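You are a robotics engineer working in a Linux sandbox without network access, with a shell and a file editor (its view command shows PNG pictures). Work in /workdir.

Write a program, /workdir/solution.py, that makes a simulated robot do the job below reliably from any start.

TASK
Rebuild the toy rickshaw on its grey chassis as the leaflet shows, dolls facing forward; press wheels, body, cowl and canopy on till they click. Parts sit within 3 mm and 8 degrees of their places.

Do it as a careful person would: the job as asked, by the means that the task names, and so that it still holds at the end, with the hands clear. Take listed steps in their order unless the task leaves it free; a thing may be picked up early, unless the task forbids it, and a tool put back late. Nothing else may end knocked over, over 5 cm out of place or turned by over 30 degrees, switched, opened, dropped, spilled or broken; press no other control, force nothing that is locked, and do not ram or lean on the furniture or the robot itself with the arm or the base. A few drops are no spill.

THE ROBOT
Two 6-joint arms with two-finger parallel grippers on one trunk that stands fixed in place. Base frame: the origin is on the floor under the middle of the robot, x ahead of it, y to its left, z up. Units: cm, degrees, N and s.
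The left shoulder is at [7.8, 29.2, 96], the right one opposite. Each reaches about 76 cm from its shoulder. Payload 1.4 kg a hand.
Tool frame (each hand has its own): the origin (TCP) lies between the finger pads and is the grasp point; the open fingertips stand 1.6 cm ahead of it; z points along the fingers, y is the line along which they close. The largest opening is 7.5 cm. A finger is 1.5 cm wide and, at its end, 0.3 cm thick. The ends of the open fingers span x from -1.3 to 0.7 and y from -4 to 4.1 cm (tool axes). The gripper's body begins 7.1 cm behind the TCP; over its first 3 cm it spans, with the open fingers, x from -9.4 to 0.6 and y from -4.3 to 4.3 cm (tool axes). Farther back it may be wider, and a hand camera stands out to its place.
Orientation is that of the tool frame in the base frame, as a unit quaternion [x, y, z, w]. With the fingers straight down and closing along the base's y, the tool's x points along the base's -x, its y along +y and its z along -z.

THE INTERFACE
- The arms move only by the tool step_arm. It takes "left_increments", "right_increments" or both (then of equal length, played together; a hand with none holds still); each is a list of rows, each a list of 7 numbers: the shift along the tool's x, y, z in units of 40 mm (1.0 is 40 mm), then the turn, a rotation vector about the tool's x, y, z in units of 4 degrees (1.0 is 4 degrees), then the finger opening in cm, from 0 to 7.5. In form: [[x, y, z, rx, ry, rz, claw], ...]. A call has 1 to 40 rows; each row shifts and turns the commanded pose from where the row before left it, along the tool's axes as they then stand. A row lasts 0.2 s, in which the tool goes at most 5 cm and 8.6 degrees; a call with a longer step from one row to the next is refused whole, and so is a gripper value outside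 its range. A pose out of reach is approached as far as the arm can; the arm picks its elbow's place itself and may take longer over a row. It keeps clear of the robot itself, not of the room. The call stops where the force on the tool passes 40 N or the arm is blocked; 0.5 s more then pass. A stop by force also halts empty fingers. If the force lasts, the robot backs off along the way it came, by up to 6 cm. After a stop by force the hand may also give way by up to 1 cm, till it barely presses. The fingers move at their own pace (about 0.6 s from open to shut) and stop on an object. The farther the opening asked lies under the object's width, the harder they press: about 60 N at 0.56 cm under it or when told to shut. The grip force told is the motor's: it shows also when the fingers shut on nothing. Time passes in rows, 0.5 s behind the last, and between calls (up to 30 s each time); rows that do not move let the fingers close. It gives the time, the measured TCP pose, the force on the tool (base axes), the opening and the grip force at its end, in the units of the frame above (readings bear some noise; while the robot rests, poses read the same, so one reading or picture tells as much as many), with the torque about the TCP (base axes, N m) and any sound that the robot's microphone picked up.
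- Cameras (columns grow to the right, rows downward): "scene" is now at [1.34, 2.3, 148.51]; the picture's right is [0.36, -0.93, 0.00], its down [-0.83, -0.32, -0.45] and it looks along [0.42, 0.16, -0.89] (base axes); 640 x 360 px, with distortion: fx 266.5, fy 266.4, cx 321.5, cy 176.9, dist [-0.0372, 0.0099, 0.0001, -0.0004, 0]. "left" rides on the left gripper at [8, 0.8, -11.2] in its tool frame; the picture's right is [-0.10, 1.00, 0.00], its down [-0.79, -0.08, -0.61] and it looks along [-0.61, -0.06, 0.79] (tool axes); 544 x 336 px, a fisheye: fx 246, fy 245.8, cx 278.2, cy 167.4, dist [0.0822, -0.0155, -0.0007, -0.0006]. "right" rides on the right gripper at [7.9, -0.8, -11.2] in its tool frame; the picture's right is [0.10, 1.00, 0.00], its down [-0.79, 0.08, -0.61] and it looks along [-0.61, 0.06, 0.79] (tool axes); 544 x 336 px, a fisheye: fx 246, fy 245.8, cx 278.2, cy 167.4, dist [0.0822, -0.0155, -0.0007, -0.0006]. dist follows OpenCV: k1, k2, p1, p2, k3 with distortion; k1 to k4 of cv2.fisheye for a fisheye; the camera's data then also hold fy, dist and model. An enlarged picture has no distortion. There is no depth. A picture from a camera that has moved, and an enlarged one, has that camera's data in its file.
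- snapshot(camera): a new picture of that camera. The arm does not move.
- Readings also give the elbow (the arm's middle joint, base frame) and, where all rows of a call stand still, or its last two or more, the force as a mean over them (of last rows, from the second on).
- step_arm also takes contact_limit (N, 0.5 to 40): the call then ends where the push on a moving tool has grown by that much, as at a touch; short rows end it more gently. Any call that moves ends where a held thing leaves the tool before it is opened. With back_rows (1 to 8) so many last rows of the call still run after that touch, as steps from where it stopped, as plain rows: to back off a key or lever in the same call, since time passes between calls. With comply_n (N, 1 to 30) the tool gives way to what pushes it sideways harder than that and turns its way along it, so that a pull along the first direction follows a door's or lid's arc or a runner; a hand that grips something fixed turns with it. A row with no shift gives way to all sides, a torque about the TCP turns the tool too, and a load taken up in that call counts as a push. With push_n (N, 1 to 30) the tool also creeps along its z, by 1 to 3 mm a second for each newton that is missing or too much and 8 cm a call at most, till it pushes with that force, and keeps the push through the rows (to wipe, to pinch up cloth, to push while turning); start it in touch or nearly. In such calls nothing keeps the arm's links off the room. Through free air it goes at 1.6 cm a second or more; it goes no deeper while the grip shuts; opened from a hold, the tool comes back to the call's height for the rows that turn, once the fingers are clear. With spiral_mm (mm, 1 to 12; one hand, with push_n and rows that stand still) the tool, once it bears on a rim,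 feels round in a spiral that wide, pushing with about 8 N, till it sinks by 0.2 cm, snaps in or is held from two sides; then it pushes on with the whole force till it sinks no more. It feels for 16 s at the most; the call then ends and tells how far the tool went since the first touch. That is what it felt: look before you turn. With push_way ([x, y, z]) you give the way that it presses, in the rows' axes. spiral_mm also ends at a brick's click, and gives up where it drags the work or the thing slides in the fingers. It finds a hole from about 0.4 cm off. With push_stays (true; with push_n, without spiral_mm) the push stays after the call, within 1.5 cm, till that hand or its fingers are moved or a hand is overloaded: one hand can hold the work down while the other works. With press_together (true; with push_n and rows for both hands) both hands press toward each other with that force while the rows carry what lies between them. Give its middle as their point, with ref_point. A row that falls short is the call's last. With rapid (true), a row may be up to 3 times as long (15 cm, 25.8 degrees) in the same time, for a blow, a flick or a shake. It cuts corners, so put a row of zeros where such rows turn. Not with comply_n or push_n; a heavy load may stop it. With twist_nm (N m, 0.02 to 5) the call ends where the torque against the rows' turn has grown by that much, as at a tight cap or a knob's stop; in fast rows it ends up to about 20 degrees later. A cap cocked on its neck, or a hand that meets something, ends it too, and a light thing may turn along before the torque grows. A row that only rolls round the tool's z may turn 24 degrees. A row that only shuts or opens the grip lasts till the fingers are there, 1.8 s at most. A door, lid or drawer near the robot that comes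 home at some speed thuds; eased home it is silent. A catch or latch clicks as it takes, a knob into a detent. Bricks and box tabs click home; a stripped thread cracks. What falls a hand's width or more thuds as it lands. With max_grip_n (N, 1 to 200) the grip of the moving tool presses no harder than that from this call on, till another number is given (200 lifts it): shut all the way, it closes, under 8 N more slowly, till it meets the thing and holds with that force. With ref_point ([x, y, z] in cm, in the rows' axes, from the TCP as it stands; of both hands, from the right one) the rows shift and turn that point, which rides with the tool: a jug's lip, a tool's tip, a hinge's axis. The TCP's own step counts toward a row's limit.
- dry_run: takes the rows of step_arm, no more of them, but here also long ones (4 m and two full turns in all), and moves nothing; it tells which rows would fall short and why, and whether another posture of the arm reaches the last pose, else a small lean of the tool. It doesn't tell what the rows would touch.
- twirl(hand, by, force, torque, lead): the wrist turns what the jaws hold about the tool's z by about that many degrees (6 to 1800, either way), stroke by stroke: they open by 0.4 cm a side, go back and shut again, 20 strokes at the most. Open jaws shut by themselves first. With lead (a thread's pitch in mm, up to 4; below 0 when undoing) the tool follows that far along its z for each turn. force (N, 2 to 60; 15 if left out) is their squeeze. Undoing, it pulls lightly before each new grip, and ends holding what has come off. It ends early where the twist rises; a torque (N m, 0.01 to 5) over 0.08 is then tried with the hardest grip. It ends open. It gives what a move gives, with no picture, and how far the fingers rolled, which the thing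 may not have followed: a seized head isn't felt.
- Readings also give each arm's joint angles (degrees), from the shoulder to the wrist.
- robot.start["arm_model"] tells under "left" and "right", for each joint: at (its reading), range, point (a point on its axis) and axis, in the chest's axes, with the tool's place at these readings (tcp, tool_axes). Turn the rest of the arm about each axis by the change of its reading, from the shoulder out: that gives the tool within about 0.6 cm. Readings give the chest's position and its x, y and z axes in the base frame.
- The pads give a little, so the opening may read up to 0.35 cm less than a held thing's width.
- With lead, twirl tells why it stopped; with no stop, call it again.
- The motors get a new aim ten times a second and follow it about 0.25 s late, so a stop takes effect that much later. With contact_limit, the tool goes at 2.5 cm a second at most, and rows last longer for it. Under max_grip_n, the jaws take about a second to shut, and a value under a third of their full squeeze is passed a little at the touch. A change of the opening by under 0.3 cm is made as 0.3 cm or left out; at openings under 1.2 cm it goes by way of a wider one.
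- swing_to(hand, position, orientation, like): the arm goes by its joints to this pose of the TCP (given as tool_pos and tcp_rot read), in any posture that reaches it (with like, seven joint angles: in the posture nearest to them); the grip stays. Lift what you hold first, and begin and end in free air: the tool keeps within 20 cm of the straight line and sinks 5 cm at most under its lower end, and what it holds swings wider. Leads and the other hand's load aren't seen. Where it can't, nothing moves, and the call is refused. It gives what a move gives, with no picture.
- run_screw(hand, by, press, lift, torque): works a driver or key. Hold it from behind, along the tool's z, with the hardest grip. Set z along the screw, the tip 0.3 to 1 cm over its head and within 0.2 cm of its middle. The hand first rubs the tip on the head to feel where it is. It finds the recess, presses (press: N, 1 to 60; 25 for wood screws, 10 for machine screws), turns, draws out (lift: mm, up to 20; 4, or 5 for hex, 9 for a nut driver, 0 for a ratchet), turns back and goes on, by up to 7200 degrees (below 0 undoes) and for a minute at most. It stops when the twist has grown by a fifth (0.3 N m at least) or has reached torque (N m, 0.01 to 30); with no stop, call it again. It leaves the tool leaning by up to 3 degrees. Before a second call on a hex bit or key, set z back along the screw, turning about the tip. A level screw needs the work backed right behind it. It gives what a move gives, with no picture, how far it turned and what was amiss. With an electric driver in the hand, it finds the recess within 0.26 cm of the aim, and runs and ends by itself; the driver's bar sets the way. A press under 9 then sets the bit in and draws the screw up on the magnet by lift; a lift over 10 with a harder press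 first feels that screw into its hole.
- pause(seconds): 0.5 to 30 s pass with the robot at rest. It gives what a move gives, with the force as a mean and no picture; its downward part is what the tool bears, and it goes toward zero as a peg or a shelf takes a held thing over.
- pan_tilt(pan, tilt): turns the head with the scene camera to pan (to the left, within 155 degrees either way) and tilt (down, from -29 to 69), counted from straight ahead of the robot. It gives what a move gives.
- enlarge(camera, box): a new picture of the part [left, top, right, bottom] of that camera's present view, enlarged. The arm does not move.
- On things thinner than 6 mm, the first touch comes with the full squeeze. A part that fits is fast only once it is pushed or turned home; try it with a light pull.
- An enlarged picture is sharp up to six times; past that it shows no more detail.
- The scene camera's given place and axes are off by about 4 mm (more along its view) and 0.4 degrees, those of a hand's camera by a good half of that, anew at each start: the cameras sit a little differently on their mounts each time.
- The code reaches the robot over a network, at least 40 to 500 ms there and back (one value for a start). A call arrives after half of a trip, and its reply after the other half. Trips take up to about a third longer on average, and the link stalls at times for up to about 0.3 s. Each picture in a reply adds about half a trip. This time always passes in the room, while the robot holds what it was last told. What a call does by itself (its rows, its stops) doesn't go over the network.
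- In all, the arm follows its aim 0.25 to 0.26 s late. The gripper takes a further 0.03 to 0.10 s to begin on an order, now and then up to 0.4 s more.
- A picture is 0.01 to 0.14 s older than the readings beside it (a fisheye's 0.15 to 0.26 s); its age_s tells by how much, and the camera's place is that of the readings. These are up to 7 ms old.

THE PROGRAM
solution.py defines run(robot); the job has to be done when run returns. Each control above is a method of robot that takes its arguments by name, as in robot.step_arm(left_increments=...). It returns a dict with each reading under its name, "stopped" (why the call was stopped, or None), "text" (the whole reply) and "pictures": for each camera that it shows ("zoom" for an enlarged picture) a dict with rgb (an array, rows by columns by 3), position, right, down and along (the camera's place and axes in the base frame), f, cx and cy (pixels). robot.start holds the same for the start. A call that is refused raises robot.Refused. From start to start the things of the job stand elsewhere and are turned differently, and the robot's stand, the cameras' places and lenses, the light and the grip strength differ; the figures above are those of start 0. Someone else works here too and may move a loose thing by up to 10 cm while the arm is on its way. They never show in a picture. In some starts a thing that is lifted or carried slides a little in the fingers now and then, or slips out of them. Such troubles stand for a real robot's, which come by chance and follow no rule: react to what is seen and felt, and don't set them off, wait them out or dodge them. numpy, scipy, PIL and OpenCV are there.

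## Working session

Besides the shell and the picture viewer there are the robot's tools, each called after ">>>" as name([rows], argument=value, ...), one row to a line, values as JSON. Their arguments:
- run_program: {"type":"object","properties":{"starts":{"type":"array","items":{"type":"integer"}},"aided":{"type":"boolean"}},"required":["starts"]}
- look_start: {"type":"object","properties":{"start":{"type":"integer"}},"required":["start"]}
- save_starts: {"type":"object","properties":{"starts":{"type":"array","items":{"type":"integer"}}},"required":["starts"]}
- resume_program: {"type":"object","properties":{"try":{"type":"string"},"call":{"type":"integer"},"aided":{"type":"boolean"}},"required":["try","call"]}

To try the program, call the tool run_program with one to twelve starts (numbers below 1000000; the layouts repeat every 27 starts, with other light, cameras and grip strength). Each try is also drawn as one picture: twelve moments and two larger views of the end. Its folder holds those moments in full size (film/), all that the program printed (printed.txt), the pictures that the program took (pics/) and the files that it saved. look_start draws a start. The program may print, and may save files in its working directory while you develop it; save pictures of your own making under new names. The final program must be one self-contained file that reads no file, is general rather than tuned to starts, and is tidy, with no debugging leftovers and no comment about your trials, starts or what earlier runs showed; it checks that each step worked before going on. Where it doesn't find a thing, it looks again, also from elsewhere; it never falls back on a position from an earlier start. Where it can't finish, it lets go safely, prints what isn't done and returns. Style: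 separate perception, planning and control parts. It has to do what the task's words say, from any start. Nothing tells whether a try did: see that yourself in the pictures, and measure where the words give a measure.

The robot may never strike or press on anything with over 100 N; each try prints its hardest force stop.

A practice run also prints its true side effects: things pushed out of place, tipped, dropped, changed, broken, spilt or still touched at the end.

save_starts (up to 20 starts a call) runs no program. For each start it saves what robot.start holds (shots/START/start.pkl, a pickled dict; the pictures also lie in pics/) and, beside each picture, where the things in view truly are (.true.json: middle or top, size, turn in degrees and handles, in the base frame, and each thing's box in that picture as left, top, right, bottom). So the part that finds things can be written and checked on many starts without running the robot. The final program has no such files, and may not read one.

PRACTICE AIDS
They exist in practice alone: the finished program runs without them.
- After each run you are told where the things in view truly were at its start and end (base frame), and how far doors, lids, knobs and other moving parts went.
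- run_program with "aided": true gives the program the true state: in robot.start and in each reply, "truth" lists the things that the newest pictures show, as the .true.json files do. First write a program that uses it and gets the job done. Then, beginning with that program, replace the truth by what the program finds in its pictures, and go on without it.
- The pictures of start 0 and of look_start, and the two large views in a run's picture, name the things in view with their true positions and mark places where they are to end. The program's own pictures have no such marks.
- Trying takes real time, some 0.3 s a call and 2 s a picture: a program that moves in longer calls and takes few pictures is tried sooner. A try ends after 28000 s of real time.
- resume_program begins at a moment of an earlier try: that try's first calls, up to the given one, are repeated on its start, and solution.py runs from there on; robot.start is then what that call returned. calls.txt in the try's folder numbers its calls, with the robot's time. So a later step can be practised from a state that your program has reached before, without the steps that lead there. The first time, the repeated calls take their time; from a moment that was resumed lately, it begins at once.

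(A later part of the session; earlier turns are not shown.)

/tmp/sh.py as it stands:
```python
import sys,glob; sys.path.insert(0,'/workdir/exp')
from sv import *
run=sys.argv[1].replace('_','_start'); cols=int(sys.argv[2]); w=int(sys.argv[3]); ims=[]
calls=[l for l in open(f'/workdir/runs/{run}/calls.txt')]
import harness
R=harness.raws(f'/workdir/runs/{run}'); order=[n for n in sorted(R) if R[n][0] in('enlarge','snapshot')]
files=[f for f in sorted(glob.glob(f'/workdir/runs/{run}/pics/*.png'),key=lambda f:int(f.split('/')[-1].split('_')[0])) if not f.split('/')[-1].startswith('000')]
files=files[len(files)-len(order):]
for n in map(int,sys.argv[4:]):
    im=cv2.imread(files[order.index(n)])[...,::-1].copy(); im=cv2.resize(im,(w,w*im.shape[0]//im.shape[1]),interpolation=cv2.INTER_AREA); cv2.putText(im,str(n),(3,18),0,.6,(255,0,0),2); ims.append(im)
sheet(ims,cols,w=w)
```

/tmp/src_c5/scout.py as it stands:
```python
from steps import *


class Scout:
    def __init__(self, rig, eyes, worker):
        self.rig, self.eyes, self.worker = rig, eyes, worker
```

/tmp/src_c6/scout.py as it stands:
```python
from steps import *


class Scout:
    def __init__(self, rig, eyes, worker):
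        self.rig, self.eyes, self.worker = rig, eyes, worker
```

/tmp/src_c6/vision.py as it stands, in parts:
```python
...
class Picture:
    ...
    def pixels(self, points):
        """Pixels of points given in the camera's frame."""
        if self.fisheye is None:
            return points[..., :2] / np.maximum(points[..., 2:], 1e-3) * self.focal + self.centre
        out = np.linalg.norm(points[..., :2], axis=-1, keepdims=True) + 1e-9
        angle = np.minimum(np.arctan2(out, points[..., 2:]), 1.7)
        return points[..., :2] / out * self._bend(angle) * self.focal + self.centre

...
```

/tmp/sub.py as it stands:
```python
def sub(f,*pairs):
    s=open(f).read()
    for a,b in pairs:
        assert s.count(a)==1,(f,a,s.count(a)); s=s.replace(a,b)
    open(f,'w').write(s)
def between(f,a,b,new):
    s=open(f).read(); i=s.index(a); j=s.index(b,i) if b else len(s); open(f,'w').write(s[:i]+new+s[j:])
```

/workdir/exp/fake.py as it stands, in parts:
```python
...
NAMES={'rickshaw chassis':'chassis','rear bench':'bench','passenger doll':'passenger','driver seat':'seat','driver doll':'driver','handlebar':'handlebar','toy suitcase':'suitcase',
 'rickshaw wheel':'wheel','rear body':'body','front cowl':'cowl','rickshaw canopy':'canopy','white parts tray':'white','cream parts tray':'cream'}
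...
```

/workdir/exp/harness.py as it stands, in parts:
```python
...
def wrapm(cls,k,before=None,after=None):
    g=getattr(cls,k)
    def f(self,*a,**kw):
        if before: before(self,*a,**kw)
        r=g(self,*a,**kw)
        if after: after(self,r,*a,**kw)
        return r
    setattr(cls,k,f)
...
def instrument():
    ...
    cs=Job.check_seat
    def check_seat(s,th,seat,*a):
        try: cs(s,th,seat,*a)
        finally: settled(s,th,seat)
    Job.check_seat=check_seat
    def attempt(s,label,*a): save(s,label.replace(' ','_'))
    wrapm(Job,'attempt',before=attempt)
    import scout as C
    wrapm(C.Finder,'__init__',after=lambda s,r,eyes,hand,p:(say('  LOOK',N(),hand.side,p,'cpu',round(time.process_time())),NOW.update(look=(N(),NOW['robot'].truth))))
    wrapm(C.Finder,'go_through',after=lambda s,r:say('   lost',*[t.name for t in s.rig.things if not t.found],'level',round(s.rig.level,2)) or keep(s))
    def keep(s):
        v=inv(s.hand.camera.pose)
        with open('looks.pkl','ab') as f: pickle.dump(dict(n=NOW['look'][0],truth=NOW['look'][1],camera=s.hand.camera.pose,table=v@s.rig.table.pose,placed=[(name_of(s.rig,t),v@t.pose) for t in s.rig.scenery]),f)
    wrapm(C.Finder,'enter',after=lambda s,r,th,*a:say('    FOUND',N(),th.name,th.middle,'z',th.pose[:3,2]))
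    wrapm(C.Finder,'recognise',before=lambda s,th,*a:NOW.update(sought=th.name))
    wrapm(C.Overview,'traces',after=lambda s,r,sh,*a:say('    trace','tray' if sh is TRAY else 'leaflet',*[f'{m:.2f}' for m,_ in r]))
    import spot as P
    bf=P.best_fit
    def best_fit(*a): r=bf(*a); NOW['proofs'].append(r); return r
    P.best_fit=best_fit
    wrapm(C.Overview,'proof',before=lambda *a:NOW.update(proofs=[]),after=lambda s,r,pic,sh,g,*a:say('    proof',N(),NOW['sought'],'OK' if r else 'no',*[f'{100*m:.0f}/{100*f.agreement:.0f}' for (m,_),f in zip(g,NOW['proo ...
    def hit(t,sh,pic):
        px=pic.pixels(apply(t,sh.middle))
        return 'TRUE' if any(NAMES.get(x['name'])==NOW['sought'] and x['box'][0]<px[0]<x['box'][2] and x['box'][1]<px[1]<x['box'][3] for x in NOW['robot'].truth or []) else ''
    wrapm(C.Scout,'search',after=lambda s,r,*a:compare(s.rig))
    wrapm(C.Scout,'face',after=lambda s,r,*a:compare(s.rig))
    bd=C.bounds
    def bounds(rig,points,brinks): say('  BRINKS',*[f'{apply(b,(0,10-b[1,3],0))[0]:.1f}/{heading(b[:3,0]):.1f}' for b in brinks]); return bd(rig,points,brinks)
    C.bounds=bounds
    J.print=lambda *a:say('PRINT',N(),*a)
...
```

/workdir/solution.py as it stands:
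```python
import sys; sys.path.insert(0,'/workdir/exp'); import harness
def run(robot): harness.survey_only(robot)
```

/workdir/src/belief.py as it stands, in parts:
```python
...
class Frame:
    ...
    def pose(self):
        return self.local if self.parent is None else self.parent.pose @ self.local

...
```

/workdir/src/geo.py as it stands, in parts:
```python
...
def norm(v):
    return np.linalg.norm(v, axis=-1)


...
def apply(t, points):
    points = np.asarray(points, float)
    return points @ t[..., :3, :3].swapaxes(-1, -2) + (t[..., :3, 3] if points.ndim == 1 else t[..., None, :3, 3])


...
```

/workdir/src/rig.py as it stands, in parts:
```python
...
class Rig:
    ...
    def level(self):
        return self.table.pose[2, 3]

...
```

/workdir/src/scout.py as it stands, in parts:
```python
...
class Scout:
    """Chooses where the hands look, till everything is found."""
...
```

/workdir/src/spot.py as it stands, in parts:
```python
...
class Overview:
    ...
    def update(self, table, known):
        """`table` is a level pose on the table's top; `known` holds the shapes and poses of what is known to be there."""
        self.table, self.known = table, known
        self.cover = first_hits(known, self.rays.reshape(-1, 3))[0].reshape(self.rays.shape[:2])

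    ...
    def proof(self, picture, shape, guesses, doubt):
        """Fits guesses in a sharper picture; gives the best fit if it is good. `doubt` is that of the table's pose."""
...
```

```bash
cd /workdir; cat > /tmp/e.py <<'E'
exec(open('/tmp/sub.py').read())
between('/workdir/exp/harness.py',"        px=pic.pixels(apply(t,sh.middle))","    wrapm(C.Scout,'search'","""        p=apply(NOW['finder'].hand.camera.pose@t,sh.middle)
        return 'TRUE' if any(NAMES.get(x['name'])==NOW['sought'] and norm(p-x['centre'])<3.5 for x in NOW.get('seen',{}).values()) else p.round()
""")
sub('/workdir/exp/harness.py',("NOW.update(look=","NOW.update(finder=s,look="))
E
python /tmp/e.py; cat > exp/sl.sh <<'E'
# survey summary of a run
for d in /workdir/runs/$1_start*; do echo "== ${d##*_}"; grep -E "LOOK|   lost|BRINK|MISSED|END|Error|proof.*(no.*TRUE|OK.*\])" $d/log.txt | sed -E 's/ +/ /g; s/\[ /[/g; s/ \]/]/g; s/\.([] ])/\1/g; s/ LOOK ([0-9]+) (.)[a-z]* \[([-0-9]+)[.0-9]* ([-0-9]+).*/| \1\2(\3,\4)/; s/ level.*//; s/ lost//; s/ block//; s/ ag .*//; s/ see / /; s/handlebar/hb/; s/passenger/pas/; s/wheel/w/g; s/ ext [0-9.]*//; s/ proof/ !/; s/(( [0-9]+\/[0-9]+){4})( [0-9]+\/[0-9]+)*/\1/' | tr -d '\n' | cut -c1-${L:-900}; grep COMPARE $d/log.txt | tail -1 | sed -E 's/ +/ /g' | cut -c1-400; done
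E
```

```text
(no output)
```

>>> run_program(starts=[0,1,6,7,11,12,14,16], aided=true)

```text
start 0: the program ran to its end; ended at 355 s after 249 calls; force stops 0; side effects: none; picture: runs/035_start0/film.png
truly, at the start (base frame, cm): rickshaw chassis middle [34.5, 14.9, 75.0], turned -17.0 degrees; rear bench middle [48.3, 48.0, 76.4], turned -82.0 degrees; passenger doll middle [49.4, 40.1, 76.4], turned -82.0 degrees; driver seat middle [39.2, 0.0, 76.0], turned -91.0 degrees; driver doll middle [34.3, -22.9, 76.4], turned 77.0 degrees; handlebar middle [52.2, -5.7, 74.9], turned -90.0 degrees; toy suitcase middle [43.2, -23.0, 75.2], turned 90.0 degrees; rickshaw wheel middle [36.7, 57.9, 74.9], turned -82.0 degrees; rickshaw wheel middle [37.7, 51.0, 74.9], turned -82.0 degrees; rickshaw wheel middle [38.7, 44.0, 74.9], turned -82.0 degrees; rickshaw wheel middle [39.8, 37.1, 74.9], turned -82.0 degrees; rear body middle [46.8, 57.5, 76.0], turned -82.0 degrees; front cowl middle [49.4, -1.5, 75.7], turned -91.0 degrees; rickshaw canopy middle [49.1, -17.0, 77.6], turned -91.0 degrees; white parts tray middle [44.2, -11.2, 74.8], turned -91.0 degrees; cream parts tray middle [44.0, 48.4, 74.7], turned -82.0 degrees
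truly, at the end (base frame, cm): rickshaw chassis middle [34.5, 14.9, 75.0], turned -17.0 degrees; rear bench middle [48.3, 48.0, 76.4], turned -82.0 degrees; passenger doll middle [49.4, 40.1, 76.4], turned -82.0 degrees; driver seat middle [39.2, 0.0, 76.0], turned -91.0 degrees; driver doll middle [34.3, -22.9, 76.4], turned 77.0 degrees; handlebar middle [52.2, -5.7, 74.9], turned -90.0 degrees; toy suitcase middle [43.2, -23.0, 75.2], turned 90.0 degrees; rickshaw wheel middle [36.7, 57.9, 74.9], turned -82.0 degrees; rickshaw wheel middle [37.7, 51.0, 74.9], turned -82.0 degrees; rickshaw wheel middle [38.7, 44.0, 74.9], turned -82.0 degrees; rickshaw wheel middle [39.8, 37.1, 74.9], turned -82.0 degrees; rear body middle [46.8, 57.5, 76.0], turned -82.0 degrees; front cowl middle [49.4, -1.5, 75.7], turned -91.0 degrees; rickshaw canopy middle [49.1, -17.0, 77.6], turned -91.0 degrees; cream parts tray middle [44.0, 48.4, 74.7], turned -82.0 degrees; white parts tray middle [44.2, -11.2, 74.8], turned -91.0 degrees

start 1: the program ran to its end; ended at 179 s after 125 calls; force stops 0; side effects: none; picture: runs/035_start1/film.png
truly, at the start (base frame, cm): rickshaw chassis middle [43.3, 0.7, 75.0], turned -69.0 degrees; rear bench middle [59.9, 30.2, 76.4], turned -72.0 degrees; passenger doll middle [62.4, 22.6, 76.4], turned -72.0 degrees; driver seat middle [47.8, -14.9, 76.0], turned -93.0 degrees; driver doll middle [51.7, -25.6, 76.4], turned 43.0 degrees; handlebar middle [66.3, -20.1, 74.5], turned -92.0 degrees; toy suitcase middle [44.3, -32.2, 75.2], turned 169.0 degrees; rickshaw wheel middle [46.8, 38.1, 74.9], turned -72.0 degrees; rickshaw wheel middle [49.0, 31.4, 74.9], turned -72.0 degrees; rickshaw wheel middle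 [51.2, 24.8, 74.9], turned -72.0 degrees; rickshaw wheel middle [53.4, 18.1, 74.9], turned -72.0 degrees; rear body middle [56.9, 39.4, 76.0], turned -72.0 degrees; front cowl middle [57.9, -16.7, 75.7], turned -93.0 degrees; rickshaw canopy middle [57.2, -32.2, 77.6], turned -93.0 degrees; white parts tray middle [52.4, -26.3, 74.8], turned -93.0 degrees; cream parts tray middle [55.6, 29.9, 74.7], turned -72.0 degrees
truly, at the end (base frame, cm): rickshaw chassis middle [43.3, 0.7, 75.0], turned -69.0 degrees; rear bench middle [59.9, 30.2, 76.4], turned -72.0 degrees; driver seat middle [47.8, -14.9, 76.0], turned -93.0 degrees; driver doll middle [51.7, -25.6, 76.4], turned 43.0 degrees; handlebar middle [66.3, -20.1, 74.5], turned -92.0 degrees; toy suitcase middle [44.3, -32.2, 75.2], turned 169.0 degrees; rickshaw wheel middle [46.8, 38.1, 74.9], turned -72.0 degrees; rickshaw wheel middle [49.0, 31.4, 74.9], turned -72.0 degrees; rickshaw wheel middle [51.2, 24.8, 74.9], turned -72.0 degrees; rickshaw wheel middle [53.4, 18.1, 74.9], turned -72.0 degrees; rear body middle [56.9, 39.4, 76.0], turned -72.0 degrees; front cowl middle [57.9, -16.7, 75.7], turned -93.0 degrees; rickshaw canopy middle [57.2, -32.2, 77.6], turned -93.0 degrees; white parts tray middle [52.4, -26.3, 74.8], turned -93.0 degrees; cream parts tray middle [55.6, 29.9, 74.7], turned -72.0 degrees; rickshaw leaflet middle [78.5, -24.2, 87.3], turned -96.0 degrees

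start 6: the program ran to its end; ended at 360 s after 274 calls; force stops 0; side effects: none; picture: runs/035_start6/film.png
truly, at the start (base frame, cm): rickshaw chassis middle [34.5, 15.0, 75.0], turned 35.0 degrees; rear bench middle [50.2, 40.2, 76.4], turned -90.0 degrees; passenger doll middle [50.2, 32.2, 76.4], turned -90.0 degrees; driver seat middle [37.7, -7.4, 76.0], turned -89.0 degrees; driver doll middle [41.1, -17.8, 76.4], turned -134.0 degrees; handlebar middle [55.5, -26.0, 74.5], turned -90.0 degrees; toy suitcase middle [33.8, -30.0, 75.2], turned -92.0 degrees; rickshaw wheel middle [40.1, 51.6, 74.9], turned -90.0 degrees; rickshaw wheel middle [40.1, 44.6, 74.9], turned -90.0 degrees; rickshaw wheel middle [40.2, 37.6, 74.9], turned -90.0 degrees; rickshaw wheel middle [40.2, 30.6, 74.9], turned -90.0 degrees; rear body middle [50.1, 49.8, 76.0], turned -90.0 degrees; front cowl middle [47.9, -8.6, 75.7], turned -89.0 degrees; rickshaw canopy middle [47.4, -19.4, 77.6], turned 90.0 degrees; white parts tray middle [43.0, -18.5, 74.8], turned -89.0 degrees; rickshaw leaflet middle [67.0, -11.8, 87.3], turned -91.0 degrees
truly, at the end (base frame, cm): rickshaw chassis middle [34.5, 15.0, 75.0], turned 35.0 degrees; rear bench middle [50.2, 40.2, 76.4], turned -90.0 degrees; passenger doll middle [50.2, 32.2, 76.4], turned -90.0 degrees; driver seat middle [37.7, -7.4, 76.0], turned -89.0 degrees; driver doll middle [41.1, -17.8, 76.4], turned -134.0 degrees; handlebar middle [55.5, -26.0, 74.5], turned -90.0 degrees; toy suitcase middle [33.8, -30.0, 75.2], turned -92.0 degrees; rickshaw wheel middle [40.1, 51.6, 74.9], turned -90.0 degrees; rickshaw wheel middle [40.1, 44.6, 74.9], turned -90.0 degrees; rickshaw wheel middle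 [40.2, 37.6, 74.9], turned -90.0 degrees; rickshaw wheel middle [40.2, 30.6, 74.9], turned -90.0 degrees; rear body middle [50.1, 49.8, 76.0], turned -90.0 degrees; front cowl middle [47.9, -8.6, 75.7], turned -89.0 degrees; rickshaw canopy middle [47.4, -19.4, 77.6], turned 90.0 degrees; white parts tray middle [43.0, -18.5, 74.8], turned -89.0 degrees; cream parts tray middle [46.0, 41.2, 74.7], turned -90.0 degrees

start 7: the program ran to its end; ended at 138 s after 89 calls; force stops 0; side effects: none; picture: runs/035_start7/film.png
truly, at the start (base frame, cm): rickshaw chassis middle [39.2, 6.1, 75.0], turned 8.0 degrees; rear bench middle [55.3, 34.5, 76.4], turned -94.0 degrees; passenger doll middle [54.8, 26.5, 76.4], turned -94.0 degrees; driver seat middle [44.4, -10.3, 76.0], turned -93.0 degrees; driver doll middle [39.1, -23.0, 76.4], turned -106.0 degrees; handlebar middle [43.7, -35.7, 75.7], turned -55.0 degrees; toy suitcase middle [41.9, -28.2, 75.2], turned 96.0 degrees; rickshaw wheel middle [46.0, 46.6, 74.9], turned -94.0 degrees; rickshaw wheel middle [45.6, 39.7, 74.9], turned -94.0 degrees; rickshaw wheel middle [45.1, 32.7, 74.9], turned -94.0 degrees; rickshaw wheel middle [44.7, 25.7, 74.9], turned -94.0 degrees; rear body middle [55.9, 44.1, 76.0], turned -94.0 degrees; front cowl middle [54.5, -12.2, 75.7], turned -93.0 degrees; rickshaw canopy middle [52.9, -23.8, 77.6], turned 58.0 degrees; white parts tray middle [48.9, -21.7, 74.8], turned -93.0 degrees; cream parts tray middle [51.2, 35.8, 74.7], turned -94.0 degrees
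truly, at the end (base frame, cm): rickshaw chassis middle [39.2, 6.1, 75.0], turned 8.0 degrees; rear bench middle [55.3, 34.5, 76.4], turned -94.0 degrees; passenger doll middle [54.8, 26.5, 76.4], turned -94.0 degrees; driver seat middle [44.4, -10.3, 76.0], turned -93.0 degrees; driver doll middle [39.1, -23.0, 76.4], turned -106.0 degrees; handlebar middle [43.7, -35.7, 75.7], turned -55.0 degrees; toy suitcase middle [41.9, -28.2, 75.2], turned 96.0 degrees; rickshaw wheel middle [45.6, 39.7, 74.9], turned -94.0 degrees; rickshaw wheel middle [45.1, 32.7, 74.9], turned -94.0 degrees; rickshaw wheel middle [44.7, 25.7, 74.9], turned -94.0 degrees; rear body middle [55.9, 44.1, 76.0], turned -94.0 degrees; front cowl middle [54.5, -12.2, 75.7], turned -93.0 degrees; rickshaw canopy middle [52.9, -23.8, 77.6], turned 58.0 degrees; white parts tray middle [48.9, -21.7, 74.8], turned -93.0 degrees; cream parts tray middle [51.2, 35.8, 74.7], turned -94.0 degrees; rickshaw leaflet middle [73.8, -23.9, 87.3], turned -92.0 degrees

start 11: the program ran to its end; ended at 126 s after 72 calls; force stops 0; side effects: none; picture: runs/035_start11/film.png
truly, at the start (base frame, cm): rickshaw chassis middle [48.7, 5.6, 75.0], turned -26.0 degrees; rear bench middle [50.5, 34.2, 76.4], turned -81.0 degrees; passenger doll middle [51.7, 26.3, 76.4], turned -81.0 degrees; driver seat middle [37.2, -8.7, 76.0], turned -93.0 degrees; driver doll middle [33.5, -24.5, 76.4], turned -76.0 degrees; handlebar middle [57.1, -30.1, 75.3], turned 20.0 degrees; toy suitcase middle [37.1, -31.6, 75.2], turned -151.0 degrees; rickshaw wheel middle [38.8, 44.1, 74.9], turned -81.0 degrees; rickshaw wheel middle [39.9, 37.2, 74.9], turned -81.0 degrees; rickshaw wheel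 middle [41.0, 30.2, 74.9], turned -81.0 degrees; rickshaw wheel middle [42.1, 23.3, 74.9], turned -81.0 degrees; rear body middle [49.0, 43.8, 76.0], turned -81.0 degrees; front cowl middle [47.4, -10.5, 75.7], turned -93.0 degrees; rickshaw canopy middle [46.5, -26.1, 77.6], turned -93.0 degrees; white parts tray middle [41.8, -20.1, 74.8], turned -93.0 degrees; cream parts tray middle [46.2, 34.6, 74.7], turned -81.0 degrees
truly, at the end (base frame, cm): rickshaw chassis middle [48.7, 5.6, 75.0], turned -26.0 degrees; rear bench middle [50.5, 34.2, 76.4], turned -81.0 degrees; passenger doll middle [51.7, 26.3, 76.4], turned -81.0 degrees; driver seat middle [37.2, -8.7, 76.0], turned -93.0 degrees; driver doll middle [33.5, -24.5, 76.4], turned -76.0 degrees; handlebar middle [57.1, -30.1, 75.3], turned 20.0 degrees; toy suitcase middle [37.1, -31.6, 75.2], turned -151.0 degrees; rickshaw wheel middle [38.8, 44.1, 74.9], turned -81.0 degrees; rickshaw wheel middle [39.9, 37.2, 74.9], turned -81.0 degrees; rickshaw wheel middle [41.0, 30.2, 74.9], turned -81.0 degrees; rickshaw wheel middle [42.1, 23.3, 74.9], turned -81.0 degrees; rear body middle [49.0, 43.8, 76.0], turned -81.0 degrees; front cowl middle [47.4, -10.5, 75.7], turned -93.0 degrees; rickshaw canopy middle [46.5, -26.1, 77.6], turned -93.0 degrees; white parts tray middle [41.8, -20.1, 74.8], turned -93.0 degrees; cream parts tray middle [46.2, 34.6, 74.7], turned -81.0 degrees

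start 12: the program ran to its end; ended at 257 s after 188 calls; force stops 0; side effects: none; picture: runs/035_start12/film.png
truly, at the start (base frame, cm): rickshaw chassis middle [52.8, 9.1, 75.0], turned 92.0 degrees; rear bench middle [54.8, 38.5, 76.4], turned -95.0 degrees; passenger doll middle [54.0, 30.5, 76.4], turned -95.0 degrees; driver seat middle [42.7, -5.4, 76.0], turned -90.0 degrees; driver doll middle [46.2, -15.3, 76.4], turned 38.0 degrees; handlebar middle [56.7, -12.0, 75.7], turned 94.0 degrees; toy suitcase middle [39.5, -30.0, 75.2], turned -178.0 degrees; rickshaw wheel middle [45.8, 50.8, 74.9], turned -95.0 degrees; rickshaw wheel middle [45.2, 43.8, 74.9], turned -95.0 degrees; rickshaw wheel middle [44.6, 36.9, 74.9], turned -95.0 degrees; rickshaw wheel middle [44.0, 29.9, 74.9], turned -95.0 degrees; rear body middle [55.6, 48.0, 76.0], turned -95.0 degrees; front cowl middle [52.9, -6.7, 75.7], turned -90.0 degrees; rickshaw canopy middle [51.5, -31.8, 77.5], turned -125.0 degrees; white parts tray middle [47.9, -16.5, 74.8], turned -90.0 degrees; cream parts tray middle [50.7, 39.8, 74.7], turned -95.0 degrees
truly, at the end (base frame, cm): rickshaw chassis middle [52.8, 9.1, 75.0], turned 92.0 degrees; rear bench middle [54.8, 38.5, 76.4], turned -95.0 degrees; passenger doll middle [54.0, 30.5, 76.4], turned -95.0 degrees; driver seat middle [42.7, -5.4, 76.0], turned -90.0 degrees; driver doll middle [46.2, -15.3, 76.4], turned 38.0 degrees; handlebar middle [56.7, -12.0, 75.7], turned 94.0 degrees; toy suitcase middle [39.5, -30.0, 75.2], turned -178.0 degrees; rickshaw wheel middle [45.8, 50.8, 74.9], turned -95.0 degrees; rickshaw wheel middle [45.2, 43.8, 74.9], turned -95.0 degrees; rickshaw wheel middle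 [44.6, 36.9, 74.9], turned -95.0 degrees; rickshaw wheel middle [44.0, 29.9, 74.9], turned -95.0 degrees; rear body middle [55.6, 48.0, 76.0], turned -95.0 degrees; front cowl middle [52.9, -6.7, 75.7], turned -90.0 degrees; rickshaw canopy middle [51.5, -31.8, 77.5], turned -125.0 degrees; white parts tray middle [47.9, -16.5, 74.8], turned -90.0 degrees; cream parts tray middle [50.7, 39.8, 74.7], turned -95.0 degrees

start 14: the program ran to its end; ended at 222 s after 169 calls; force stops 0; side effects: none; picture: runs/035_start14/film.png
truly, at the start (base frame, cm): rickshaw chassis middle [40.7, 1.8, 75.0], turned -96.0 degrees; rear bench middle [55.6, 31.2, 76.4], turned -85.0 degrees; passenger doll middle [56.3, 23.3, 76.4], turned -85.0 degrees; driver seat middle [44.2, -16.7, 76.0], turned -99.0 degrees; driver doll middle [46.0, -31.8, 76.4], turned -9.0 degrees; handlebar middle [57.0, -28.6, 74.9], turned 101.0 degrees; toy suitcase middle [44.0, -36.2, 75.2], turned -156.0 degrees; rickshaw wheel middle [44.6, 41.8, 74.9], turned -85.0 degrees; rickshaw wheel middle [45.2, 34.8, 74.9], turned -85.0 degrees; rickshaw wheel middle [45.8, 27.8, 74.9], turned -85.0 degrees; rickshaw wheel middle [46.5, 20.8, 74.9], turned -85.0 degrees; rear body middle [54.7, 40.8, 76.0], turned -85.0 degrees; front cowl middle [54.1, -19.5, 75.7], turned -99.0 degrees; rickshaw canopy middle [51.7, -34.9, 77.6], turned -99.0 degrees; white parts tray middle [47.7, -28.5, 74.8], turned -99.0 degrees; cream parts tray middle [51.3, 31.8, 74.7], turned -85.0 degrees
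truly, at the end (base frame, cm): rickshaw chassis middle [40.7, 1.8, 75.0], turned -96.0 degrees; rear bench middle [55.6, 31.2, 76.4], turned -85.0 degrees; passenger doll middle [56.3, 23.3, 76.4], turned -85.0 degrees; driver seat middle [44.2, -16.7, 76.0], turned -99.0 degrees; driver doll middle [46.0, -31.8, 76.4], turned -9.0 degrees; handlebar middle [57.0, -28.6, 74.9], turned 101.0 degrees; toy suitcase middle [44.0, -36.2, 75.2], turned -156.0 degrees; rickshaw wheel middle [44.6, 41.8, 74.9], turned -85.0 degrees; rickshaw wheel middle [45.2, 34.8, 74.9], turned -85.0 degrees; rickshaw wheel middle [45.8, 27.8, 74.9], turned -85.0 degrees; rickshaw wheel middle [46.5, 20.8, 74.9], turned -85.0 degrees; rear body middle [54.7, 40.8, 76.0], turned -85.0 degrees; front cowl middle [54.1, -19.5, 75.7], turned -99.0 degrees; rickshaw canopy middle [51.7, -34.9, 77.6], turned -99.0 degrees; white parts tray middle [47.7, -28.5, 74.8], turned -99.0 degrees; cream parts tray middle [51.3, 31.8, 74.7], turned -85.0 degrees

start 16: the program ran to its end; ended at 234 s after 185 calls; force stops 0; side effects: none; picture: runs/035_start16/film.png
truly, at the start (base frame, cm): rickshaw chassis middle [47.8, 7.0, 75.0], turned 69.0 degrees; rear bench middle [48.2, 32.5, 76.4], turned -98.0 degrees; passenger doll middle [47.2, 24.6, 76.4], turned -98.0 degrees; driver seat middle [37.6, -8.1, 76.0], turned -88.0 degrees; driver doll middle [36.4, -18.6, 76.4], turned 73.0 degrees; toy suitcase middle [42.3, -32.3, 75.2], turned -161.0 degrees; rickshaw wheel middle [39.8, 45.2, 74.9], turned -98.0 degrees; rickshaw wheel middle [38.9, 38.3, 74.9], turned -98.0 degrees; rickshaw wheel middle [38.0, 31.4, 74.9], turned -98.0 degrees; rickshaw wheel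 middle [37.0, 24.4, 74.9], turned -98.0 degrees; rear body middle [49.5, 42.1, 76.0], turned -98.0 degrees; front cowl middle [47.8, -9.0, 75.7], turned -88.0 degrees; rickshaw canopy middle [48.3, -24.6, 77.6], turned -88.0 degrees; white parts tray middle [43.1, -19.0, 74.8], turned -88.0 degrees; rickshaw leaflet middle [67.4, -16.4, 87.3], turned -86.0 degrees; cream parts tray middle [44.2, 34.1, 74.7], turned -98.0 degrees
truly, at the end (base frame, cm): rickshaw chassis middle [47.8, 7.0, 75.0], turned 69.0 degrees; rear bench middle [48.2, 32.5, 76.4], turned -98.0 degrees; passenger doll middle [47.2, 24.6, 76.4], turned -98.0 degrees; driver seat middle [37.6, -8.1, 76.0], turned -88.0 degrees; driver doll middle [36.4, -18.6, 76.4], turned 73.0 degrees; handlebar middle [53.6, -29.4, 75.7], turned 3.0 degrees; toy suitcase middle [42.3, -32.3, 75.2], turned -161.0 degrees; rickshaw wheel middle [39.8, 45.2, 74.9], turned -98.0 degrees; rickshaw wheel middle [38.9, 38.3, 74.9], turned -98.0 degrees; rickshaw wheel middle [38.0, 31.4, 74.9], turned -98.0 degrees; rickshaw wheel middle [37.0, 24.4, 74.9], turned -98.0 degrees; rear body middle [49.5, 42.1, 76.0], turned -98.0 degrees; front cowl middle [47.8, -9.0, 75.7], turned -88.0 degrees; rickshaw canopy middle [48.3, -24.6, 77.6], turned -88.0 degrees; white parts tray middle [43.1, -19.0, 74.8], turned -88.0 degrees; cream parts tray middle [44.2, 34.1, 74.7], turned -98.0 degrees
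```

```bash
cd /workdir
cp /tmp/sh.py exp/pics.py; cp /tmp/sub.py exp/sub.py; L=1000 bash exp/sl.sh 035
```

```text
== start0
| 4r(47,-29) chassis body cowl seat bench hb pas canopy w w w w leaflet tray| 19l(47,1) ! 21 canopy no 51/34 50/71 50/46 48/43 TRUE ! 29 hb no 62/59 61/15 58/26 54/16 TRUE body bench hb pas canopy w w w w tray| 33l(48,40) hb canopy w w| 45l(37,56) hb canopy| 56l(34,64) hb canopy| 61l(51,1) ! 66 canopy OK 61/91 55/61 55/53 51/25 TRUE ! 67 hb no 66/68 59/38 59/53 55/26 TRUE hb| 71l(48,56) hb| 82r(36,-21) ! 89 OK 61/81 58/84 51/79 51/77 [39 -14 75] hb| 91l(55,35) hb| 101r(50,-2) ! 110 OK 51/78 48/78 39/67 39/67 [39 -14 75]| 113l(37,18) ! 121 hb no 62/25 57/33 57/51 56/33 TRUE 121 l hb MISSED 123 l MISSED ! 124 hb no 62/32 57/28 57/51 56/36 TRUE hb| 130r(37,18) hb BRINKS 20.5/0.0 20.1/-0.5| 142r(48,-9) ! 144 canopy OK 58/65 57/82 55/53 53/50 TRUE ! 149 hb no 65/69 59/21 58/26 58/17 TRUE hb| 155l(45,43) hb| 165r(53,-17) ! 171 hb no 62/71 56/53 55/25 54/32 TRUE ! 172 hb no 50/42 37/16 TRUE hb| 178l(50,65) hb| 187l(33,4) ! 191 hb no 62/54 61/33 59/27 54/15 TRUE hb| 196l(37,30) hb| 210r(50,-16
 COMPARE 249 map [ 0.1 0.5 -0.1] 0.6 LOST
== start1
| 4l(47,29) ! 17 driver OK 31/81 31/79 30/84 29/78 [61 20 76] chassis cowl seat hb pas canopy suitcase leaflet tray| 22r(47,-29) ! 26 canopy OK 60/69 57/86 54/52 48/42 TRUE ! 30 pas OK 37/73 37/80 37/83 36/88 [53 -27 76] ! 32 OK 65/74 62/79 51/68 51/68 [48 -30 75] chassis| 34r(60,-38) 40 r MISSED chassis| 45l(41,41) chassis| 53l(69,14) ! 60 driver OK 32/80 32/73 32/84 31/80 [63 21 77] ! 63 chassis no 38/29 37/33 30/25 TRUE chassis| 65r(59,-29) ! 74 chassis no 51/79 49/21 TRUE chassis| 81r(39,-10) ! 86 pas OK 31/89 30/83 30/87 29/78 [54 -25 77]| 90l(51,3) ! 105 hb no 57/32 50/26 50/64 47/32 TRUE| 109r(51,3) BRINKS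 31.2/1.5 31.2/0.5END 125 178.9 114
 COMPARE 125 map [-1.2 -0.6 -0.1] -1.4 driver [10.7 48.3 0. ] y-115 t0; passenger [-10.7 -48.3 0. ] y116 t0; LOST block
== start11
| 4l(47,29) ! 15 driver OK 43/82 43/82 43/87 41/80 [52 26 76] cowl seat hb pas canopy suitcase leaflet tray| 20r(47,-31) ! 21 canopy OK 51/94 50/91 45/34 44/45 TRUE ! 25 pas OK 34/89 33/85 33/80 32/78 [34 -24 76] seat| 29r(35,-11)| 38l(41,8)| 50r(41,8) BRINKS 19.8/0.0 20.6/1.0END 72 125.5 64
 COMPARE 72 map [ 0. -0.9 -0.1] -1.4 driver [18.1 50.9 0. ] y-4 t0; passenger [-18.3 -50.9 0. ] y5 t0; canopy [ 0. 0. -0.] y180 t0; LOST block
== start12
| 4l(47,29) ! 17 driver OK 41/88 40/75 39/84 38/77 [55 31 76] chassis cowl seat hb pas canopy suitcase leaflet tray| 22l(39,49) chassis cowl seat hb pas canopy suitcase leaflet tray| 35r(47,-29) ! 37 canopy OK 56/89 54/82 52/53 52/63 TRUE ! 41 pas OK 29/94 29/82 29/86 27/80 [45 -14 76] ! 42 hb no 67/72 55/54 54/17 52/29 TRUE hb tray| 47l(57,29) ! 52 driver OK 33/86 32/79 30/77 30/83 [55 31 76] hb tray| 57r(34,-10) ! 58 chassis OK 81/89 77/69 76/90 75/69 [51 13 75] ! 67 OK 60/76 57/74 49/66 49/66 [42 -18 74] hb tray| 69l(56,51) hb tray| 78r(56,-47) hb tray| 83r(52,-30) ! 87 pas OK 28/93 28/90 26/91 25/88 [45 -14 76] ! 89 OK 58/59 55/59 50/69 50/74 [42 -18 75] ! 90 hb no 63/37 57/42 54/63 54/60 TRUE hb tray| 94r(53,-30) ! 98 OK 57/61 54/44 53/75 53/74 [42 -18 75] hb tray| 103l(55,49) hb tray| 113l(46,9) 122 l MISSED tray| 128r(46,8) tray BRINKS 25.4/-0.5 25.6/-2.5| 144l(51,34) tray| 154l(61,54) tray| 159l(41,23) ! 166 driver OK 34/81 33/79 31/77 29/72 [55 31 76] tray| 168r(48,-27)END 188
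 COMPARE 188 map [-0.5 -0. -0.1] 1.1 driver [ 7.9 45.8 0. ] y-131 t0; passenger [ -7.8 -46. -0. ] y135 t0; LOST block
== start14
| 4l(47,29) ! 17 driver OK 33/86 33/91 32/78 31/87 [57 22 77] chassis cowl seat hb pas canopy suitcase leaflet tray| 22r(47,-29) ! 26 canopy OK 63/86 61/80 55/65 53/45 TRUE ! 30 pas OK 43/82 42/89 42/81 42/81 [47 -31 76] ! 31 hb no 54/40 52/26 51/30 TRUE ! 34 OK 57/73 54/73 43/67 43/64 [43 -29 75] chassis hb| 36l(41,45) chassis hb| 52r(37,-18) 58 r MISSED hb| 65r(54,-37) ! 68 pas OK 37/84 37/83 36/86 35/85 [45 -31 76] ! 72 OK 54/75 51/76 42/57 42/57 [41 -29 75] hb| 74r(53,-34) 81 r MISSED ! 82 hb no 50/71 48/20 47/56 44/23 TRUE hb| 88r(52,-34) hb| 99l(56,40) ! 106 driver OK 34/90 33/88 33/83 32/85 [57 23 76] hb| 111r(53,-33) hb| 120l(45,16) hb| 132l(44,0) ! 135 canopy OK 40/81 36/12 35/26 33/21 TRUE| 145r(44,0) BRINKS 25.0/-1.5 25.5/-3.0END 169 221.2 136
 COMPARE 169 map [ 0.1 0.5 -0.1] 1.1 driver [10.3 55. 0. ] y-74 t0; passenger [-10.3 -55.4 0. ] y77 t0; LOST block
== start16
| 4l(47,29) ! 16 driver OK 44/72 44/90 43/66 42/67 [47 23 76] cowl seat hb pas canopy suitcase leaflet tray| 24r(47,-34) ! 25 canopy OK 46/91 46/46 45/92 40/43 TRUE ! 28 hb no 69/71 59/41 49/49 44/19 TRUE seat hb pas| 32r(36,-15) ! 38 pas OK 48/71 47/70 46/76 46/66 [37 -19 76] ! 42 OK 59/84 56/84 45/68 45/68 [38 -22 75] hb| 44l(56,48) hb| 55r(50,-24) ! 57 canopy no 51/65 49/70 45/47 42/37 TRUE ! 62 OK 55/72 52/67 47/71 47/71 [38 -22 75] hb| 67r(50,-24) 75 r MISSED hb| 83l(31,51) hb| 97r(50,-22) ! 103 hb no 65/68 50/40 43/20 43/37 TRUE hb| 108r(34,-4) hb| 120r(49,-23) ! 122 canopy OK 43/80 42/62 38/56 37/36 TRUE hb| 131l(40,8) ! 134 canopy OK 34/86 32/33 29/28 27/27 TRUE hb| 147r(39,8) hb BRINKS 20.4/1.5 20.5/0.5| 166r(43,-20) ! 174 pas OK 44/78 44/79 43/82 42/76 [37 -18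 76]END 185 233.4 139
 COMPARE 185 map [ 0. -0.3 -0.1] -0.6 driver [10.8 43.2 0. ] y-168 t0; passenger [-10.8 -43.3 0. ] y172 t0; LOST block
== start6
| 4r(47,-29) ! 8 canopy OK 48/87 46/83 45/41 44/43 TRUE ! 18 hb no 53/69 51/38 49/60 47/11 TRUE chassis body seat bench hb pas w w w w tray| 22r(37,-10) body bench hb pas w w w w tray| 38l(47,36) body hb| 53l(54,56) hb| 64r(49,-19) hb| 75l(39,26) hb| 86l(32,59) hb| 93r(50,-20) ! 95 canopy OK 62/60 62/75 52/51 49/44 TRUE ! 99 hb no 54/71 50/15 49/51 48/16 TRUE hb| 104r(49,-20) ! 106 canopy no 53/71 51/72 49/55 48/42 TRUE ! 111 hb no 51/61 48/37 48/19 47/39 TRUE hb| 117r(49,-20) ! 125 hb no 49/64 45/51 44/24 43/13 TRUE hb| 129l(37,12) hb| 144r(37,12) hb BRINKS 20.3/1.5 20.0/0.0| 158r(43,-19) ! 164 hb no 51/62 47/47 47/35 45/36 TRUE ! 166 OK 61/76 58/76 48/71 48/71 [39 -20 75] hb| 168l(45,36) hb| 178l(46,58) hb| 187r(49,-2) 193 r MISSED hb| 199r(39,-34) hb| 210r(50,-17) ! 212 canopy no 53/52 51/70 45/52 43/35 TRUE ! 218 hb no 50/59 47/13 46/24 46/29 TRUE hb| 223r(49,-18) hb| 235l(43,25) hb| 245r(50,-17) ! 252 hb no 50/70 44/37 43/21 42/51 TRUE hb| 256l(48,53) hbEND 274 359.3 202
 COMPARE 274 map [ 0.4 -1. -0.1] -1.4 passenger [0. 0. 0.] y3 t0; LOST handlebar block
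== start7
| 4l(47,29) ! 15 w no 45/23 43/20 TRUE ! 16 w no 40/23 40/36 35/97 TRUE ! 18 driver OK 35/83 34/84 34/83 34/81 [56 28 76] chassis cowl seat hb pas canopy suitcase w w leaflet tray| 25l(41,49) chassis cowl seat hb pas canopy suitcase leaflet tray| 38r(47,-29) ! 42 canopy OK 60/75 58/84 50/55 48/44 TRUE ! 46 pas OK 50/78 49/84 49/68 48/74 [40 -24 76] ! 48 OK 61/86 58/86 47/63 47/61 [44 -25 75] chassis| 50r(38,-12)| 59l(43,7) ! 64 driver OK 33/86 33/81 31/76 31/81 [55 28 76]| 67r(43,8) BRINKS 25.8/1.0 26.0/0.5END 89 138.0 76
 COMPARE 89 map [-0.7 -1.3 -0. ] -1.1 handlebar [ 0. -0.6 0. ] y0 t0; driver [15.7 49.6 0. ] y14 t0; passenger [-15.8 -49.8 0. ] y-12 t0; tray [-0.2 -0.4 -0.1] y1 t0; LOST
```

```bash
cd /workdir; wc -l src/*.py exp/harness.py; ls exp runs | head -120
```

```text
   170 src/belief.py
    66 src/eyes.py
   117 src/geo.py
   229 src/job.py
    75 src/kin.py
   139 src/parts.py
   481 src/plan.py
   231 src/rig.py
   246 src/scout.py
   178 src/shapes.py
   197 src/spot.py
   367 src/steps.py
   287 src/vision.py
   178 exp/harness.py
  2961 total
exp:
__pycache__
a_body.py
a_force.py
a_fric.py
a_fric2.py
a_play.py
a_play2.py
a_rest.py
basic.py
bench.py
cols.py
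det.py
dev.py
fake.py
fk.sh
h.py
harness.py
lg.sh
mont.py
orbit.py
pics.py
pm.py
ref_017_0.pkl
ref_017_11.pkl
ref_017_13.pkl
ref_017_7.pkl
refine.py
rw.py
s_bench.py
show.py
sl.sh
sub.py
sv.py
t_bench.py
t_body.py
t_ekf.py
t_fit.py
t_play.py
t_s2.py
t_search.py
t_short.py
t_wheel.py
under.py
vision_old.py

runs:
002_start1
004_start0
005_start0
006_start0
007_start0
008_start0
008_start6
009_start0
010_start0
011_start0
011_start10
011_start3
011_start6
012_start0
012_start6
013_start11
013_start13
013_start7
014_start11
015_start11
016_start11
017_start0
017_start11
017_start13
017_start7
018_start0
019_start0
020_start13
020_start4
020_start7
020_start9
021_start0
021_start11
021_start13
021_start7
022_start0
023_start0
024_start7
025_start13
025_start7
026_start0
026_start11
026_start13
026_start7
027_start13
028_start13
029_start13
030_start13
031_start13
032_start0
032_start1
032_start2
032_start3
032_start4
032_start5
032_start6
032_start7
032_start8
033_start10
033_start11
033_start12
033_start13
033_start14
033_start15
033_start16
033_start9
034_start0
034_start6
035_start0
035_start1
035_start11
035_start12
035_start14
```

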